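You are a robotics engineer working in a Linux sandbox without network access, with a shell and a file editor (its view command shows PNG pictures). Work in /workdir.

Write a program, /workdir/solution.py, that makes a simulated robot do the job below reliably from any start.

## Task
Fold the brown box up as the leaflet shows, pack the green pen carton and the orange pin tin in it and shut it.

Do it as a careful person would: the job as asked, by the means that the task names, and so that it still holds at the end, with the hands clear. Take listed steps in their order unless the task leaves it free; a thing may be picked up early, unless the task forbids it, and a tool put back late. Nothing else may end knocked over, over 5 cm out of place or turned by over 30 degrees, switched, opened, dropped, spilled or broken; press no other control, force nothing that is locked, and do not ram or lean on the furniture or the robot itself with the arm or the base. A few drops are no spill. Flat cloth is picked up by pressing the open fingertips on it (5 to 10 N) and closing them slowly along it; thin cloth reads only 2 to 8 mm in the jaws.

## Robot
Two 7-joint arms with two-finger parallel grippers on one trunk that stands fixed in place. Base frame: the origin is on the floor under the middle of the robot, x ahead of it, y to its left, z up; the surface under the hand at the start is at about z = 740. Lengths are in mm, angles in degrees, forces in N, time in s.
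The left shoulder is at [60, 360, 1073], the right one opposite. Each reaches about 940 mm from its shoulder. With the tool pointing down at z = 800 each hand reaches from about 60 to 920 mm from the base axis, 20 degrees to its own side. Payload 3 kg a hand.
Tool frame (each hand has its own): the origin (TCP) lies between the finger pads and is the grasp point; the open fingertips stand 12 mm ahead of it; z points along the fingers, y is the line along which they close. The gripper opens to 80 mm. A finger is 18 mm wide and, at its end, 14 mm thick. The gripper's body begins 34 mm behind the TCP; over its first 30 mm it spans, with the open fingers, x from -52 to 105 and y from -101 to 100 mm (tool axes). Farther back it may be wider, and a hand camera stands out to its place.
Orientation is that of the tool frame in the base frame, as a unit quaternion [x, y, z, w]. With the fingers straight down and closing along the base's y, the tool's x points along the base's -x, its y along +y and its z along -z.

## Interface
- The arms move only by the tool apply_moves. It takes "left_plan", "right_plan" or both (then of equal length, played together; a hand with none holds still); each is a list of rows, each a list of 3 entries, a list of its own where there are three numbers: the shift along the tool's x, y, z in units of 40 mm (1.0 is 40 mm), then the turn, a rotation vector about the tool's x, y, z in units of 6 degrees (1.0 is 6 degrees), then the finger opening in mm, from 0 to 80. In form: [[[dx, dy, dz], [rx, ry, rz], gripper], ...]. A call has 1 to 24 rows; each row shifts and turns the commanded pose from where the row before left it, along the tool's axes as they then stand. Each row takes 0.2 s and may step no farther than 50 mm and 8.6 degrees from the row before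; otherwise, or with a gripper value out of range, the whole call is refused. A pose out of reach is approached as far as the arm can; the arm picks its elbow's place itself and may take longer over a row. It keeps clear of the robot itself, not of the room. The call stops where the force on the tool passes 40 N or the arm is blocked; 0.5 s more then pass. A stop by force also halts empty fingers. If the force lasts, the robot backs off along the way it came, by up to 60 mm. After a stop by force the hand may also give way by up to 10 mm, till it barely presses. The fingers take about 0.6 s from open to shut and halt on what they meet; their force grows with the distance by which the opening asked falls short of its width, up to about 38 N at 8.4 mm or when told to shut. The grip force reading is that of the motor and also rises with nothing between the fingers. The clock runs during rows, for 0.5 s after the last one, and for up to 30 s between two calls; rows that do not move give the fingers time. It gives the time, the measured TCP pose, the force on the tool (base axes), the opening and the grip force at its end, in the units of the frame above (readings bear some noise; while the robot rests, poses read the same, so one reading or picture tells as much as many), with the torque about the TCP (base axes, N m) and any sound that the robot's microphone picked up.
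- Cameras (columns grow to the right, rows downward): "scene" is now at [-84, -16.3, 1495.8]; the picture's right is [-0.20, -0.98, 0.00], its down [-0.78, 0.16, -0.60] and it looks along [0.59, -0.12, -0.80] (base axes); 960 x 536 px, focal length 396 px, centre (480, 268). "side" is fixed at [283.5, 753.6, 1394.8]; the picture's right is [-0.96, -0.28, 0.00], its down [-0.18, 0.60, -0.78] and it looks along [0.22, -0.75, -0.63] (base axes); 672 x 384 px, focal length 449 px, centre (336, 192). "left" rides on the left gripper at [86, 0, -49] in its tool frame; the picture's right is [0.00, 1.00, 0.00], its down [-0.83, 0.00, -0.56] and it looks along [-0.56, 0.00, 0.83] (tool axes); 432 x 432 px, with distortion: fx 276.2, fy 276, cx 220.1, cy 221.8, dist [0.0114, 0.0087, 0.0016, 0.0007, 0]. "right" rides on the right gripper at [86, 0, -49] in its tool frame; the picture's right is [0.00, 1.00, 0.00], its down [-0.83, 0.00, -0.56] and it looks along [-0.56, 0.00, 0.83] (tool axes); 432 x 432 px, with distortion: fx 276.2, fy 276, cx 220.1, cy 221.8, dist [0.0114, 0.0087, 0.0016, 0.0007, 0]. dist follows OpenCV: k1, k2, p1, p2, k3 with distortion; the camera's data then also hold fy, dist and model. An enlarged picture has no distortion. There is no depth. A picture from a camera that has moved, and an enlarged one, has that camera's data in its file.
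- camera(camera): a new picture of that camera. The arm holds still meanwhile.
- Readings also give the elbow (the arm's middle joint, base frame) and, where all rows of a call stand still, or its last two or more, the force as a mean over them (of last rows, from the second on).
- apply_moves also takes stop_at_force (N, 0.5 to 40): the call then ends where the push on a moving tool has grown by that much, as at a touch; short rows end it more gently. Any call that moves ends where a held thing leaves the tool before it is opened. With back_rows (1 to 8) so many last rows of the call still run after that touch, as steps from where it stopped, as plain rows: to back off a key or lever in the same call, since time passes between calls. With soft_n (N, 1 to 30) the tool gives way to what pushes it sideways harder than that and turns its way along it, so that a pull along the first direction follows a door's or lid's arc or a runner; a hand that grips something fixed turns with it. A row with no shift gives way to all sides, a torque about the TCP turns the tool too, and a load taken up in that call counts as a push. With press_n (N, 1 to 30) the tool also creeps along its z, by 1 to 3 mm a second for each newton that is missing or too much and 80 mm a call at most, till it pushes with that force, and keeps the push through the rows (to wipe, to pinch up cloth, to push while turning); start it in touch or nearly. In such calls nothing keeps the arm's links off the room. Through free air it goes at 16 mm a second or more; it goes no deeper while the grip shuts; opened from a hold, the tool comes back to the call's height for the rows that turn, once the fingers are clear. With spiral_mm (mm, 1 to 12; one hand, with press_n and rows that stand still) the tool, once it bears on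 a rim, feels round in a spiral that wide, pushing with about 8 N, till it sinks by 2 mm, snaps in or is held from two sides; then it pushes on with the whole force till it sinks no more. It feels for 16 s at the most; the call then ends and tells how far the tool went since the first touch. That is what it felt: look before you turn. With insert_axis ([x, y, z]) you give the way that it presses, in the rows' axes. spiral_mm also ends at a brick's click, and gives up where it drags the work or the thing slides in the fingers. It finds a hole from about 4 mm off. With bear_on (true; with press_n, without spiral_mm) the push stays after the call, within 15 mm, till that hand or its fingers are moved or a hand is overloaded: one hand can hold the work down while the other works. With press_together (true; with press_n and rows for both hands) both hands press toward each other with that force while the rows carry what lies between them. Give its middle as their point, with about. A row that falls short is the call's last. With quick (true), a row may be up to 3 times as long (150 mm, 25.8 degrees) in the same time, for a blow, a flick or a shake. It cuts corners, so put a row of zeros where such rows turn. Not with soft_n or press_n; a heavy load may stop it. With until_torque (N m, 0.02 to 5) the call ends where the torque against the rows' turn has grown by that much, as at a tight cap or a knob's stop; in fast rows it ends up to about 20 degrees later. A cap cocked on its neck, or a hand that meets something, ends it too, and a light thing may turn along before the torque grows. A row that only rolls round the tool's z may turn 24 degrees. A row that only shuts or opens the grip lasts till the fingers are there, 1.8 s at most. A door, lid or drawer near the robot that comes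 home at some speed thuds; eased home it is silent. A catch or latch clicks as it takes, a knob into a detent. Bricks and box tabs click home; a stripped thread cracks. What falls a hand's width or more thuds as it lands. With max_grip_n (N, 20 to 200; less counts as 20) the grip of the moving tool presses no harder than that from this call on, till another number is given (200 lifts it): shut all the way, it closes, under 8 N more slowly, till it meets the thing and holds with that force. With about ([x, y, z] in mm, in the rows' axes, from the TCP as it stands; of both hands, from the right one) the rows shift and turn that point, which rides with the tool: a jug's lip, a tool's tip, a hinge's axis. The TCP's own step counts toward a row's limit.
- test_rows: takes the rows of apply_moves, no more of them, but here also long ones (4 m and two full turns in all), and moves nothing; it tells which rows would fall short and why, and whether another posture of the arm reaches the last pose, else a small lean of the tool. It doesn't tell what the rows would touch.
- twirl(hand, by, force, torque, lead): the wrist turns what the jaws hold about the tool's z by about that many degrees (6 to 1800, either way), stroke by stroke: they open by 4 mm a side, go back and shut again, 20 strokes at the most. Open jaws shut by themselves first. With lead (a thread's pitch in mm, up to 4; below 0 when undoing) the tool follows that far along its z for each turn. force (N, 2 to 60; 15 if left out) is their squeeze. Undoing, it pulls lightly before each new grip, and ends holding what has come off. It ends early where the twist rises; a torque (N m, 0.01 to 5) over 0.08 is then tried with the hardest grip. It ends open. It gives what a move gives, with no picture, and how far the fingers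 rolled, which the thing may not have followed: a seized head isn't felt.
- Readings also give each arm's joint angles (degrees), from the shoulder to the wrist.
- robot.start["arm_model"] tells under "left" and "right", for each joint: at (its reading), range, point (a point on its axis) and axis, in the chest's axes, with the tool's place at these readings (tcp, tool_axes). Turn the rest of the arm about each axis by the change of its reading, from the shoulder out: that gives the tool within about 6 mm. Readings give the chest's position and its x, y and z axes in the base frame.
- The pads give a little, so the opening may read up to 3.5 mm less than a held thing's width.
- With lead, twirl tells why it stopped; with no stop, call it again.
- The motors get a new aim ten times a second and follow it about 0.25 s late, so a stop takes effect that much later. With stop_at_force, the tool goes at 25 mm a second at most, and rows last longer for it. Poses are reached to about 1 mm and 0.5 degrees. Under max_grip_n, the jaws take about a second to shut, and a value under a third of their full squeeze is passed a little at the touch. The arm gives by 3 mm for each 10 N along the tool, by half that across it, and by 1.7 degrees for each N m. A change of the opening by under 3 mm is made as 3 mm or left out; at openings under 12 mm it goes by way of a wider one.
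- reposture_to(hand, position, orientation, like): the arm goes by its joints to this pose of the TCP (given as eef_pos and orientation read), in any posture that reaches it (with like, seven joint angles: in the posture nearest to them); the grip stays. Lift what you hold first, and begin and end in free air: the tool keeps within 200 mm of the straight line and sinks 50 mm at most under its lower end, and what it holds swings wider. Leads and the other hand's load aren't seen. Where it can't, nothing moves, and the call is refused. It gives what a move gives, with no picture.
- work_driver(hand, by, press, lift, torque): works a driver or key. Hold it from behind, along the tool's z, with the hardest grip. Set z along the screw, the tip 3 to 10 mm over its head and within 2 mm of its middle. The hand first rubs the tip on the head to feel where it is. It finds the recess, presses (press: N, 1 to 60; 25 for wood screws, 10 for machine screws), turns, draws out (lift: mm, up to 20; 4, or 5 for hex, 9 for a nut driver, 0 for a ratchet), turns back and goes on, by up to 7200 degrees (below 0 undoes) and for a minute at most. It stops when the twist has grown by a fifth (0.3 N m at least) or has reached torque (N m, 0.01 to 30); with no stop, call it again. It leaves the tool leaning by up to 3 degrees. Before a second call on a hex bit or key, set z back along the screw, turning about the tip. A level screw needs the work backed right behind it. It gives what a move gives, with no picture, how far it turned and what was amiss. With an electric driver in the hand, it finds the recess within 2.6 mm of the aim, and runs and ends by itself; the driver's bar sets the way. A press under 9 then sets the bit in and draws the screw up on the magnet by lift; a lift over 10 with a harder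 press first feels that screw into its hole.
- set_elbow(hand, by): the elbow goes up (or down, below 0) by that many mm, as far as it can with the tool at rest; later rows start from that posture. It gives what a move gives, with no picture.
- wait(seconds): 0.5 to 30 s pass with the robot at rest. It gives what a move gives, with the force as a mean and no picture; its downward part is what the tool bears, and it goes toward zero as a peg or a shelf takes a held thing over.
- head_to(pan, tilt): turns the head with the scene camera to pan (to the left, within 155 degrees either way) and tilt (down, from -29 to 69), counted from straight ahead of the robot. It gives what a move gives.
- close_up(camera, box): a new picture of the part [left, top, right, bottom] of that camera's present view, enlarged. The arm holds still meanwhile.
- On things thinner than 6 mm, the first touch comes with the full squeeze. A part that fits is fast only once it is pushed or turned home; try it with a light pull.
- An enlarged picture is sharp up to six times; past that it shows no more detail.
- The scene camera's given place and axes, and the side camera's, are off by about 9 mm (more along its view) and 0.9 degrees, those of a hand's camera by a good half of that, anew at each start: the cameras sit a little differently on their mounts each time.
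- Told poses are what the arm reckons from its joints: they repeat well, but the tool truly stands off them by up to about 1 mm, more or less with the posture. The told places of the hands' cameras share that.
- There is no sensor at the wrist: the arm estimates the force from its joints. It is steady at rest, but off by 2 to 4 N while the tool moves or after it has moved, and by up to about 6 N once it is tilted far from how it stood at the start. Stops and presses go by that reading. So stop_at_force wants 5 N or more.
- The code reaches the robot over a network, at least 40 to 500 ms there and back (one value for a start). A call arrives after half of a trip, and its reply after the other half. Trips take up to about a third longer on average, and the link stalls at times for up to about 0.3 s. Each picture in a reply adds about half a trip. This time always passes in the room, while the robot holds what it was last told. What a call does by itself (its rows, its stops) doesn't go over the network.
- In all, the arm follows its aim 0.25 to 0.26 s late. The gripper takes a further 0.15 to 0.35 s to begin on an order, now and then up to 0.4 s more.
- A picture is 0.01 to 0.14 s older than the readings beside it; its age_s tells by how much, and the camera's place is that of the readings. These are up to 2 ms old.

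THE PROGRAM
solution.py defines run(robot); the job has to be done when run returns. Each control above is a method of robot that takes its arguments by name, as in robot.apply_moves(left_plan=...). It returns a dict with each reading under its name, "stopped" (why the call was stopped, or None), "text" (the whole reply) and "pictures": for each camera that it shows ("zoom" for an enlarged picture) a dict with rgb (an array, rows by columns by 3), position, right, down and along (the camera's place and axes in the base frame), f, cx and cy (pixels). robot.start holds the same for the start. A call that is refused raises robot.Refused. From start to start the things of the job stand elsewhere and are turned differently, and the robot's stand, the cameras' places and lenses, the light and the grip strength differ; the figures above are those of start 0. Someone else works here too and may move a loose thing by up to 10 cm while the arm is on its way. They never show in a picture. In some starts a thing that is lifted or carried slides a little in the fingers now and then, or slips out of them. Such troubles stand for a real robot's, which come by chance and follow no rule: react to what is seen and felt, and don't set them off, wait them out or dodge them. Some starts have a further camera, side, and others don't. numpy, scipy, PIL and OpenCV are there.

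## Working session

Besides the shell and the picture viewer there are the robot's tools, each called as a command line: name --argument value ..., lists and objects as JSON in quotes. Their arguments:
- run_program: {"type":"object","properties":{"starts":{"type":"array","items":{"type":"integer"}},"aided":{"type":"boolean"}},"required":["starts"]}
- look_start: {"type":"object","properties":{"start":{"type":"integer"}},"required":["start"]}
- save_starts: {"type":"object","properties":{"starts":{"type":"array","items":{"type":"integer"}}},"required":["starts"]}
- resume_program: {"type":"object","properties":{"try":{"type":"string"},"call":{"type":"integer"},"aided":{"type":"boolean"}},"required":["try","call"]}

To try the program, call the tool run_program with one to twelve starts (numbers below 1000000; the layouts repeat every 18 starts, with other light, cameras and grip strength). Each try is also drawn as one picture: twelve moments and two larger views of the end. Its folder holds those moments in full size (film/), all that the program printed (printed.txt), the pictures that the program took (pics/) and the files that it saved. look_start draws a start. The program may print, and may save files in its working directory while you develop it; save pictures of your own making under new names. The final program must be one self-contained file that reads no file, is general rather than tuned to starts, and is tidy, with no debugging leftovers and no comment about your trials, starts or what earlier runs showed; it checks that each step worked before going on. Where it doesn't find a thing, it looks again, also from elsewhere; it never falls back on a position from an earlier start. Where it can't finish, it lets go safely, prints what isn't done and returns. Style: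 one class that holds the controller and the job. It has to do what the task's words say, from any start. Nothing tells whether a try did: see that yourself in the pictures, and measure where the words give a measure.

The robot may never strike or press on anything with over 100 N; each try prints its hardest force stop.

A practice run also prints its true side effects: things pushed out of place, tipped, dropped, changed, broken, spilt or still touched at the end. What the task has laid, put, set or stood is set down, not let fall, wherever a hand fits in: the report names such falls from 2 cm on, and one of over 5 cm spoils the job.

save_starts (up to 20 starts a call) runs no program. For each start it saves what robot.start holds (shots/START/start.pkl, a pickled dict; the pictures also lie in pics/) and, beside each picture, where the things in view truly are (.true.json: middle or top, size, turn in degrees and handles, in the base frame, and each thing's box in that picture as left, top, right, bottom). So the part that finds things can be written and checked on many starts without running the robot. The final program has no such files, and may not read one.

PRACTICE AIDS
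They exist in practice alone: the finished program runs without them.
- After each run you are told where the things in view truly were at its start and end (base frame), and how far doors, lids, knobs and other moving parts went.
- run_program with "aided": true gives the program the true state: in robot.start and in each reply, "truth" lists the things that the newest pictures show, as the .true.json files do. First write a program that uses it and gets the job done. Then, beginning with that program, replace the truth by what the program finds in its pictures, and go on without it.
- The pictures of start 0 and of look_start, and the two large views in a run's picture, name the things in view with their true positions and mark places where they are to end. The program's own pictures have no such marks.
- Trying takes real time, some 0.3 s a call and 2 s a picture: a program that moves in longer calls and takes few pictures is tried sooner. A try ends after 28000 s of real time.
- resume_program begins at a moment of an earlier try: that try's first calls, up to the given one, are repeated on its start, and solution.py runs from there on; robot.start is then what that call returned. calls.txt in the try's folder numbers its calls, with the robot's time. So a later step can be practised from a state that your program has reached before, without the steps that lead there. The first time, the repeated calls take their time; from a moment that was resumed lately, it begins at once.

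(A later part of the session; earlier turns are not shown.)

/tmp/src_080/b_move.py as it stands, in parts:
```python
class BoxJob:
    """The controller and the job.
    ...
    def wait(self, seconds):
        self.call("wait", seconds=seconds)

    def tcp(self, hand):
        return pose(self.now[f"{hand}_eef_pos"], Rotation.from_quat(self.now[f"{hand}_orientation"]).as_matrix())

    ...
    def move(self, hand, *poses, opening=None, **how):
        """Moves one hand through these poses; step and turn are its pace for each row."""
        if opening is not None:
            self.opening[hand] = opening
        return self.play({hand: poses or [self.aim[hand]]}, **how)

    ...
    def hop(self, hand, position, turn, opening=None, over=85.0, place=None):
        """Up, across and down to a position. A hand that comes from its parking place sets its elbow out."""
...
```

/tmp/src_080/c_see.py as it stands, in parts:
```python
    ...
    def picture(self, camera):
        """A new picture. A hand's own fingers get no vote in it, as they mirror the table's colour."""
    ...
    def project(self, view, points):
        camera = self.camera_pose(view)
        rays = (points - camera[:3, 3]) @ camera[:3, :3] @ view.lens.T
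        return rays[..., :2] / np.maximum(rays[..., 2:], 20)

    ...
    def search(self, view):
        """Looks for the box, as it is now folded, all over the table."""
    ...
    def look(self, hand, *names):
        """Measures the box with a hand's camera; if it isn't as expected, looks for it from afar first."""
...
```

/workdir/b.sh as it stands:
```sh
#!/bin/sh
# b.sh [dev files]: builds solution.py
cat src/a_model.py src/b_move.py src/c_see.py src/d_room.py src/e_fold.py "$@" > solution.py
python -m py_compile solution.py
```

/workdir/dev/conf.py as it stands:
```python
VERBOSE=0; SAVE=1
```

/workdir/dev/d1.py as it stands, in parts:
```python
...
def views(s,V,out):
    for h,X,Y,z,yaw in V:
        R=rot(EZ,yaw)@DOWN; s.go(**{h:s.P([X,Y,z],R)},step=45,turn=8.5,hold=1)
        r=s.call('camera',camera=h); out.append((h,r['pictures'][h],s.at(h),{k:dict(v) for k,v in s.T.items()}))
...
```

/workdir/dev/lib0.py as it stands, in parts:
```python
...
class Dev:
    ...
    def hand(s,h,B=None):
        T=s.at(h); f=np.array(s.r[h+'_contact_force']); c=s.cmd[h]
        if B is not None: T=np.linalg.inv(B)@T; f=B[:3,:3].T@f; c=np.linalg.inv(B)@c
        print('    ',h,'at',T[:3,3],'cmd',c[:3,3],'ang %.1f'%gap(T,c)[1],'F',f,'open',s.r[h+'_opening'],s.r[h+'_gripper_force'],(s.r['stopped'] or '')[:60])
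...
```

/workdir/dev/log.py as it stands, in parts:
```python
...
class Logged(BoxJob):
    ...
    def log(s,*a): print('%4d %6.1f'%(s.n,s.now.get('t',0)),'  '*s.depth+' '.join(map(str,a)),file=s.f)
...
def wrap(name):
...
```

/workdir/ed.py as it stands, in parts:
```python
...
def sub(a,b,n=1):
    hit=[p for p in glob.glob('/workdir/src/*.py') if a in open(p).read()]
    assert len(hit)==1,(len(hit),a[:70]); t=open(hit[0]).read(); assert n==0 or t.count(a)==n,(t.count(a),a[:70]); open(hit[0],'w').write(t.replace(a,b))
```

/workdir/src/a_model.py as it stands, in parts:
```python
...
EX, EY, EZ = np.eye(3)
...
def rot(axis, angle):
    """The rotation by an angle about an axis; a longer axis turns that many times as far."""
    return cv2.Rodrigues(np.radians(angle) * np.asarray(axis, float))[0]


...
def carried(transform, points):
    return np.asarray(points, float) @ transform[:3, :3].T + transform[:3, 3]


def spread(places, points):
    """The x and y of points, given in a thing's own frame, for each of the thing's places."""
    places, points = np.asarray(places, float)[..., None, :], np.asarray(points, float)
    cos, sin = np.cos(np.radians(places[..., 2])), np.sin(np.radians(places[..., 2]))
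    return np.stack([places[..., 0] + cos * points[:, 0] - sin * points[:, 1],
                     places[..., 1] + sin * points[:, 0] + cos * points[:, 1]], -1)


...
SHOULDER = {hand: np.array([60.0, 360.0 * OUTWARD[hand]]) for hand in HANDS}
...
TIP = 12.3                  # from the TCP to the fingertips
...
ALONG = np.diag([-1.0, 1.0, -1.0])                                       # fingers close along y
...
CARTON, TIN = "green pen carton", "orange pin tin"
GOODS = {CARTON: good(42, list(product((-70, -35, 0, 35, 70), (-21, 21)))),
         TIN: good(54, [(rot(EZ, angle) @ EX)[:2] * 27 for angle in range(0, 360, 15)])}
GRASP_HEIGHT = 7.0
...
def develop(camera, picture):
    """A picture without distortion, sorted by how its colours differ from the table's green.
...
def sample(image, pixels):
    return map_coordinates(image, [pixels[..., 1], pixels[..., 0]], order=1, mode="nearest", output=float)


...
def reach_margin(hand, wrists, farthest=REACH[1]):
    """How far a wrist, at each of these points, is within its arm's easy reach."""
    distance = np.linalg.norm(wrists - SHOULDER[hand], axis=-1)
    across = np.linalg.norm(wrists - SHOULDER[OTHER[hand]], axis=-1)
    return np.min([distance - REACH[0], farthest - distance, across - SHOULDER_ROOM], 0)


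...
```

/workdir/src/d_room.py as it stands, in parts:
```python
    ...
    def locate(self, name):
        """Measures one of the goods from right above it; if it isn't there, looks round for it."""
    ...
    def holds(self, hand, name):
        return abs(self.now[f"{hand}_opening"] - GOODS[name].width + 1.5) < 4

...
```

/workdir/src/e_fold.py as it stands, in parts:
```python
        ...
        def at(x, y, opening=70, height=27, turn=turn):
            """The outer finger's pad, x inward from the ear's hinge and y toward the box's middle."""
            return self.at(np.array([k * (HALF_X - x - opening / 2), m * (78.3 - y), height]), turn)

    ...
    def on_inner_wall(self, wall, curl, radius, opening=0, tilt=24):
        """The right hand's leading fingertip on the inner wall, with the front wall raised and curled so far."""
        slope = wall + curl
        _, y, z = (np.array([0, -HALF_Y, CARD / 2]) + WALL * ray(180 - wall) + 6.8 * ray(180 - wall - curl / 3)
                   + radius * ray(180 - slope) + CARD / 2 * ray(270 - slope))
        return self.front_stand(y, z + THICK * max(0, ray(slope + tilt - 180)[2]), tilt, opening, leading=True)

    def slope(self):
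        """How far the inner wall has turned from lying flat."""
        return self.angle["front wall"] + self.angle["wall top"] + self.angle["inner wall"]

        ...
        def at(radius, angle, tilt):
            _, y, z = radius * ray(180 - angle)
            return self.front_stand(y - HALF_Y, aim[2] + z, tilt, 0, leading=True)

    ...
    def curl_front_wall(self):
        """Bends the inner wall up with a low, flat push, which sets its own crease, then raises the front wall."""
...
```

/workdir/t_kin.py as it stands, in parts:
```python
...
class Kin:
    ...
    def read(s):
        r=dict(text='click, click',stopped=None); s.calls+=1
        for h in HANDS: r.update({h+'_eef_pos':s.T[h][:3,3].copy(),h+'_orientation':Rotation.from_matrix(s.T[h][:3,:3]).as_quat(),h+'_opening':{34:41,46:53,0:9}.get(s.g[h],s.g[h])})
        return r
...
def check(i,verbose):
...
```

```bash
cd /workdir; cat > /tmp/seat.py <<'E'
import re,glob,sys
for f in sorted(glob.glob('runs/0[5-9]*_start*/log.txt')):
    n=int(f[5:8])
    if n<int(sys.argv[1]): continue
    L=open(f).read().split('\n')
    idx=[i for i,l in enumerate(L) if '> seat_front_wall' in l]
    if not idx: continue
    o=[]
    for i in idx:
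        c0=int(L[i].split()[0]); cl=[]; ops=[]; end=None
        for l in L[i+1:i+120]:
            c=int(l.split()[0])
            if 'match' in l or 'interrupted' in l: end=c-c0; break
            if 'click' in l: cl+=[c-c0]*l.count('click')
            q=re.search(r'cmd \[ *-?0\. +-78\.5 +2[02]\. *\].* o ([\d.]+) g(\d+)',l)
            if q: ops.append(q[1])
        o.append(f'n={end} clicks={cl} {" ".join(ops[:6])}')
    g=re.findall(r'o 0.0 g(\d+)','\n'.join(L[:idx[0]]))
    print(f[5:-8].replace('_start',':').ljust(9),'g',g[-1] if g else '',' | '.join(o))
E
python /tmp/seat.py 72 | cut -c1-150
```

```text
072:108   g 31 n=20 clicks=[8, 8] 16.2 9.1
072:109   g 29 n=16 clicks=[8, 8] 
072:110   g 30 n=19 clicks=[7, 7] 17.3 9.4
072:114   g 33 n=26 clicks=[18, 18] 8.5
072:115   g 29 n=28 clicks=[21, 21] 8.8
072:120   g 30 n=19 clicks=[9, 9] 17.6
073:201   g 21 n=17 clicks=[10, 10] 
073:202   g 17 n=40 clicks=[30, 30] 20.5
073:203   g 19 n=26 clicks=[18, 18] 9.9
073:206   g 27 n=20 clicks=[8, 8] 17.8 9.2
073:207   g 21 n=25 clicks=[17, 17] 9.6
073:208   g 28 n=18 clicks=[11, 11] 
073:209   g 18 n=30 clicks=[22, 22] 
073:211   g 25 n=26 clicks=[18, 18] 8.9
074:361   g 16 n=16 clicks=[8, 8] 
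074:371   g 15 n=23 clicks=[11, 11] 20.0 18.0
074:374   g 19 n=16 clicks=[9, 9] 
074:375   g 25 n=16 clicks=[8, 8] 
074:376   g 21 n=26 clicks=[19, 19] 
074:377   g 14 n=55 clicks=[43, 43] 20.2 19.8 19.5
076:382   g 29 n=19 clicks=[7, 7] 17.5 9.3
076:389   g 31 n=20 clicks=[8, 8] 17.7 9.1
076:393   g 27 n=16 clicks=[9, 9] 
076:395   g 18 n=28 clicks=[21, 21] 
076:397   g 31 n=18 clicks=[6, 6] 16.6 9.2
076:407   g 26 n=26 clicks=[18, 18] 9.1
076:411   g 32 n=18 clicks=[11, 11] 8.7
076:413   g 28 n=27 clicks=[19, 19] 
076:414   g 22 n=20 clicks=[8, 8] 17.2 9.2
076:416   g 31 n=18 clicks=[11, 11] 8.7
076:429   g 23 n=38 clicks=[28, 28] 18.2
079:382   g 30 n=49 clicks=[] 17.8 9.0 | n=35 clicks=[25, 25] 9.0
079:400   g 28 n=16 clicks=[8, 8] 
079:418   g 34 n=20 clicks=[8, 8] 16.5 9.3
079:436   g 33 n=17 clicks=[9, 9] 
079:5003  g 23 n=16 clicks=[9, 9] 
081:400   g 31 n=20 clicks=[8, 8] 16.4 9.2
081:436   g 32 n=19 clicks=[7, 7] 16.5 9.2
081:452   g 33 n=17 clicks=[10, 10] 8.6
081:453   g 22 n=35 clicks=[28, 28] 8.8
081:454   g 17 n=19 clicks=[12, 12] 
081:455   g 20 n=17 clicks=[10, 10] 
081:456   g 26 n=16 clicks=[9, 9] 
081:458   g 17 n=53 clicks=[] 19.6 18.4 16.9 | n=18 clicks=[6, 6] 10.1
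081:459   g 16 n=18 clicks=[10, 10] 
081:470   g 24 n=20 clicks=[] 12.9 10.1 10.1 | n=4 clicks=[]  | n=4 clicks=[]  | n=4 clicks=[] 
081:5006  g 30 n=17 clicks=[10, 10] 8.7
```

```bash
cd /workdir; cat > /tmp/e.py <<'E'
from ed import sub
# ears' view
sub('''        stand = (0, -115, 200) if hand == "right" else (0, 290 if self.angle["left back ear"] > 45 else 200, 200)
''','''        at_lid = self.angle["left back ear"] > 45 and not any("ear" in name for name in names)
        stand = (0, -115, 200) if hand == "right" else (0, 290 if at_lid else 200, 200)
''')
# jolts
sub('''hold=0, feel=None):''','''hold=0, feel=None, jolts=2):''')
sub('''        jolts = 2 if step <= 8 else 0
''','''        jolts = jolts if step <= 8 else 0
''')
sub('''step, tries=5)''','''step, tries=8)''')
# front wall
sub('''        """Bends the inner wall up with a low, flat push, which sets its own crease, then raises the front wall."""''',
'''        """Bends the inner wall up with a low, flat push, which sets its own crease."""''')
sub('''        self.wait(3)
        self.move("right", *(self.on_inner_wall(wall, curl, 18)
                             for wall, curl in ((8, 103), (20, 90), (35, 80), (50, 76), (65, 74), (80, 72))), step=5)
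        self.wait(2)
        self.move("right", *(self.on_inner_wall(wall, 60, 20) for wall in (60, 40, 25)), step=10)
''','''        self.wait(3)

    def raise_front_wall(self):
        """Raises the front wall by the inner wall, kept about square to it so that the fingertip doesn't slide."""
        self.move("right", *(self.on_inner_wall(wall, curl, 17)
                             for wall, curl in ((8, 108), (20, 101), (35, 96), (50, 93), (62, 90), (74, 85))), step=5)
        self.wait(3)
        self.move("right", *(self.on_inner_wall(wall, curl, 20) for wall, curl in ((60, 72), (40, 60), (20, 55))),
                  step=10)
''')
sub('''(65, 24, 42))), step=6, turn=2.5)''','''(65, 24, 42))),
                  step=6, turn=2.5, jolts=0)''')
sub('''opening=opening, step=3, turn=2.5, hold=1)''','''opening=opening, step=3, turn=2.5, hold=1, jolts=0)''')
sub('''            self.curl_front_wall()
            self.look("right", name)
        if self.slope() < 40:
            return False
''','''            self.curl_front_wall()
        elif self.angle[name] < 40:
            self.hop("right", np.array([0, -200, 30]), rot(EX, 24) @ ALONG, 0)
            self.move("right", self.on_inner_wall(0, 55, 17), self.on_inner_wall(3, 85, 17), step=6)
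        if self.angle[name] < 40:
            self.raise_front_wall()
            self.look("right", name)
        if self.slope() < 40:
            return False
''')
# goods
sub('''                    if misfit < 1 + tries / 4 and np.linalg.norm((place - last)[:2]) < 30:
                        return place
''','''                    if misfit < 1 + tries / 4 and np.linalg.norm((place - last)[:2]) < 30:
                        if np.linalg.norm(place[:2] - SHOULDER["right"]) < FARTHEST + 5:
                            return place
                        self.draw_near(name)
''')
sub('''    def grasp_margin(self''','''    def draw_near(self, name):
        """Slides one of the goods that lies out of reach toward the shoulder, under the leaning right hand."""
        x, y = self.goods[name][:2] - SHOULDER["right"]
        place = (*self.goods[name][:2], np.degrees(np.arctan2(y, x)))
        excess, turn = np.hypot(x, y) - FARTHEST + 20, rot(EY, -22) @ ALONG
        self.hop("right", np.array([-10, 0, 45]), turn, 0, place=place)
        self.move("right", *(self.at([along, 0, height], turn, place) for along, height in (
            (-10, GOODS_HEIGHT + 0.5), (-10 - excess, GOODS_HEIGHT + 0.5), (-10 - excess, 45))), step=4)
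        self.goods[name][:2] = spread(place, [(-excess, 0)])[0]

    def grasp_margin(self''')
sub('''reach_margin(hand, places[:, :2], 790)]''','''reach_margin(hand, places[:, :2], FARTHEST)]''')
sub('''places[:, :2], 790)], 0)''','''places[:, :2], FARTHEST)], 0)''')
sub('''REACH = (320, 765)          # from shoulder to wrist, seen from above
''','''REACH = (320, 765)          # from shoulder to wrist, seen from above
FARTHEST = 790              # the same with the arm nearly stretched
''')
sub('''for z in (0, 18)], float))''','''for z in (0, GOODS_HEIGHT)], float))''')
sub('''CARTON, TIN = "green pen carton", "orange pin tin"
''','''CARTON, TIN = "green pen carton", "orange pin tin"
GOODS_HEIGHT = 18.0
''')
sub('''        if not self.holds(hand, name):
            raise InterruptedError(f"the {name} isn't in the fingers")''','''        if not self.holds_well(hand, name):
            raise InterruptedError(f"the {name} isn't well in the fingers")''')
sub('''    def lower(self, hand, name, place, height):
        """Brings what a hand holds to a place, and tells whether it gets down to this height there."""''',
'''    def holds_well(self, hand, name):
        """Whether a hand holds one of the goods, and the carton near its middle, by where its end shows."""
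        if name != CARTON or not self.holds(hand, name):
            return self.holds(hand, name)
        view, along = self.picture(hand), np.arange(-20, 89, 2)
        top = [[(x, y, TIP + GRASP_HEIGHT - GOODS_HEIGHT) for y in range(-14, 15, 4)] for x in along]
        shown = along[sample(view.masks[name], self.project(view, carried(self.tcp(hand), top))).mean(1) > 0.4]
        return len(shown) == 0 or abs(shown[-1] - GOODS[name].outline[:, 0].max()) < 14

    def lower(self, hand, name, place, height, check):
        """Brings what a hand holds to a place, checks the hold, and tells whether it gets down to this height."""''')
sub('''            if self.holds(hand, name):
                self.move(hand, self.at(height''','''            if check(hand, name):
                self.move(hand, self.at(height''')
sub('''        """Sets one of the goods down at a goal or, if something is in the way, back where it lay."""''',
'''        """Sets one of the goods down at a goal or, if it has slid or meets something, back where it lay."""''')
sub('''self.lower(hand, name, goal, height) and''','''self.lower(hand, name, goal, height, self.holds_well) and''')
sub('''self.lower(hand, name, origin, GRASP_HEIGHT)''','''self.lower(hand, name, origin, GRASP_HEIGHT, self.holds)''')
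sub('''        place = places[np.argmax(np.minimum(room, 20) - 0.02 * np.linalg.norm(places[:, :2] - origin[:2], axis=1))]
''','''        effort = (0.02 * np.linalg.norm(places[:, :2] - origin[:2], axis=1)
                  - 0.1 * np.minimum(0, reach_margin("right", places[:, :2], FARTHEST - 100)))
        place = places[np.argmax(np.minimum(room, 20) - effort)]
''')
E
PYTHONPATH=. python /tmp/e.py; awk 'length>120' src/*.py
cat >> dev/log.py <<'E'
for _n in 'raise_front_wall draw_near'.split(): wrap(_n)
def _hw(s,hand,name):
    r=BoxJob.holds_well(s,hand,name)
    if name==CARTON and s.holds(hand,name):
        view=develop(hand,s.views[-1][2]); along=np.arange(-20,89,2)
        top = [[(x, y, TIP + GRASP_HEIGHT - GOODS_HEIGHT) for y in range(-14, 15, 4)] for x in along]
        g=sample(view.masks[name], s.project(view, carried(s.tcp(hand), top))).mean(1)
        t=s.fresh.get(name)
        s.log('holds',r,''.join(str(min(9,int(v*10))) for v in g),along[g>.4][-1:],*([np.round(carried(np.linalg.inv(s.tcp(hand)),t['centre']))] if t else []))
    return r
Logged.holds_well=_hw
E
cat dev/left.py; sed -n '/def fold_front_wall/,/def hold_lid/p' src/e_fold.py
```

```text
_hf=BoxJob.hand_for
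def _left(s,place):
    if int(re.findall(r'\d+',os.getcwd())[-1])>=5000 and reach_margin('left',np.array(place[:2]),740)>0 and place[1]>-190:
        s.park('right'); return 'left'
    return _hf(s,place)
Logged.hand_for=_left
    def fold_front_wall(self):
        """Rolls the front wall over the ears, till both of its tabs have clicked into the floor."""
        name = "front wall"
        self.make_room("front")
        self.take_hold("left", (0, 148, CARD), ALONG, 80, name)
        if self.slope() < 40:
            self.lift_front_wall()
            self.curl_front_wall()
        elif self.angle[name] < 40:
            self.hop("right", np.array([0, -200, 30]), rot(EX, 24) @ ALONG, 0)
            self.move("right", self.on_inner_wall(0, 55, 17), self.on_inner_wall(3, 85, 17), step=6)
        if self.angle[name] < 40:
            self.raise_front_wall()
            self.look("right", name)
        if self.slope() < 40:
            return False
        try:
            if self.angle[name] < 80:
                self.roll_front_wall()
            else:
                self.hop("right", np.array([0, -70, 26]), ALONG, 40)
            self.seat_front_wall()
        finally:
            self.grip("right", 80)  # the inner wall may spring up, and would wedge itself between the fingers
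        self.look("right", name)
        if self.clicks < 2 or self.angle[name] < 80:
            return False
        self.angle.update(dict.fromkeys(LOCKED_BY_TABS, 90.0))
        return True

    def hold_lid(self, name):
```

```bash
cd /workdir; cat > dev/sab2.py <<'E'

START=int(re.findall(r'\d+',os.getcwd())[-1])
_pack=BoxJob.pack
def _p(s,name):
    global FARTHEST
    done=s.__dict__.setdefault('sab',set())
    if START>=5000 and name not in done:
        done.add(name); s.locate(name)
        d=np.linalg.norm(s.goods[name][:2]-SHOULDER['right'])
        if d>480:
            FARTHEST=d-25; s.draw_near(name); FARTHEST=790; s.log('drawn',s.goods[name])
        if name==CARTON: s.spoil=True
    return _pack(s,name)
Logged.pack=_p
_pk=Logged.pick
def _pick(s,hand,name):
    if s.__dict__.pop('spoil',0):
        s.goods[name]=np.append(spread(s.goods[name],[([-35,25,-20][START%3],0)])[0],s.goods[name][2])
    return _pk(s,hand,name)
Logged.pick=_pick
E
./b.sh dev/log.py dev/sab2.py; python -c "print([(s,s%18,s%3) for s in (5010,5012,5015,5020)])"
```

```text
[(5010, 6, 0), (5012, 8, 2), (5015, 11, 2), (5020, 16, 1)]
```

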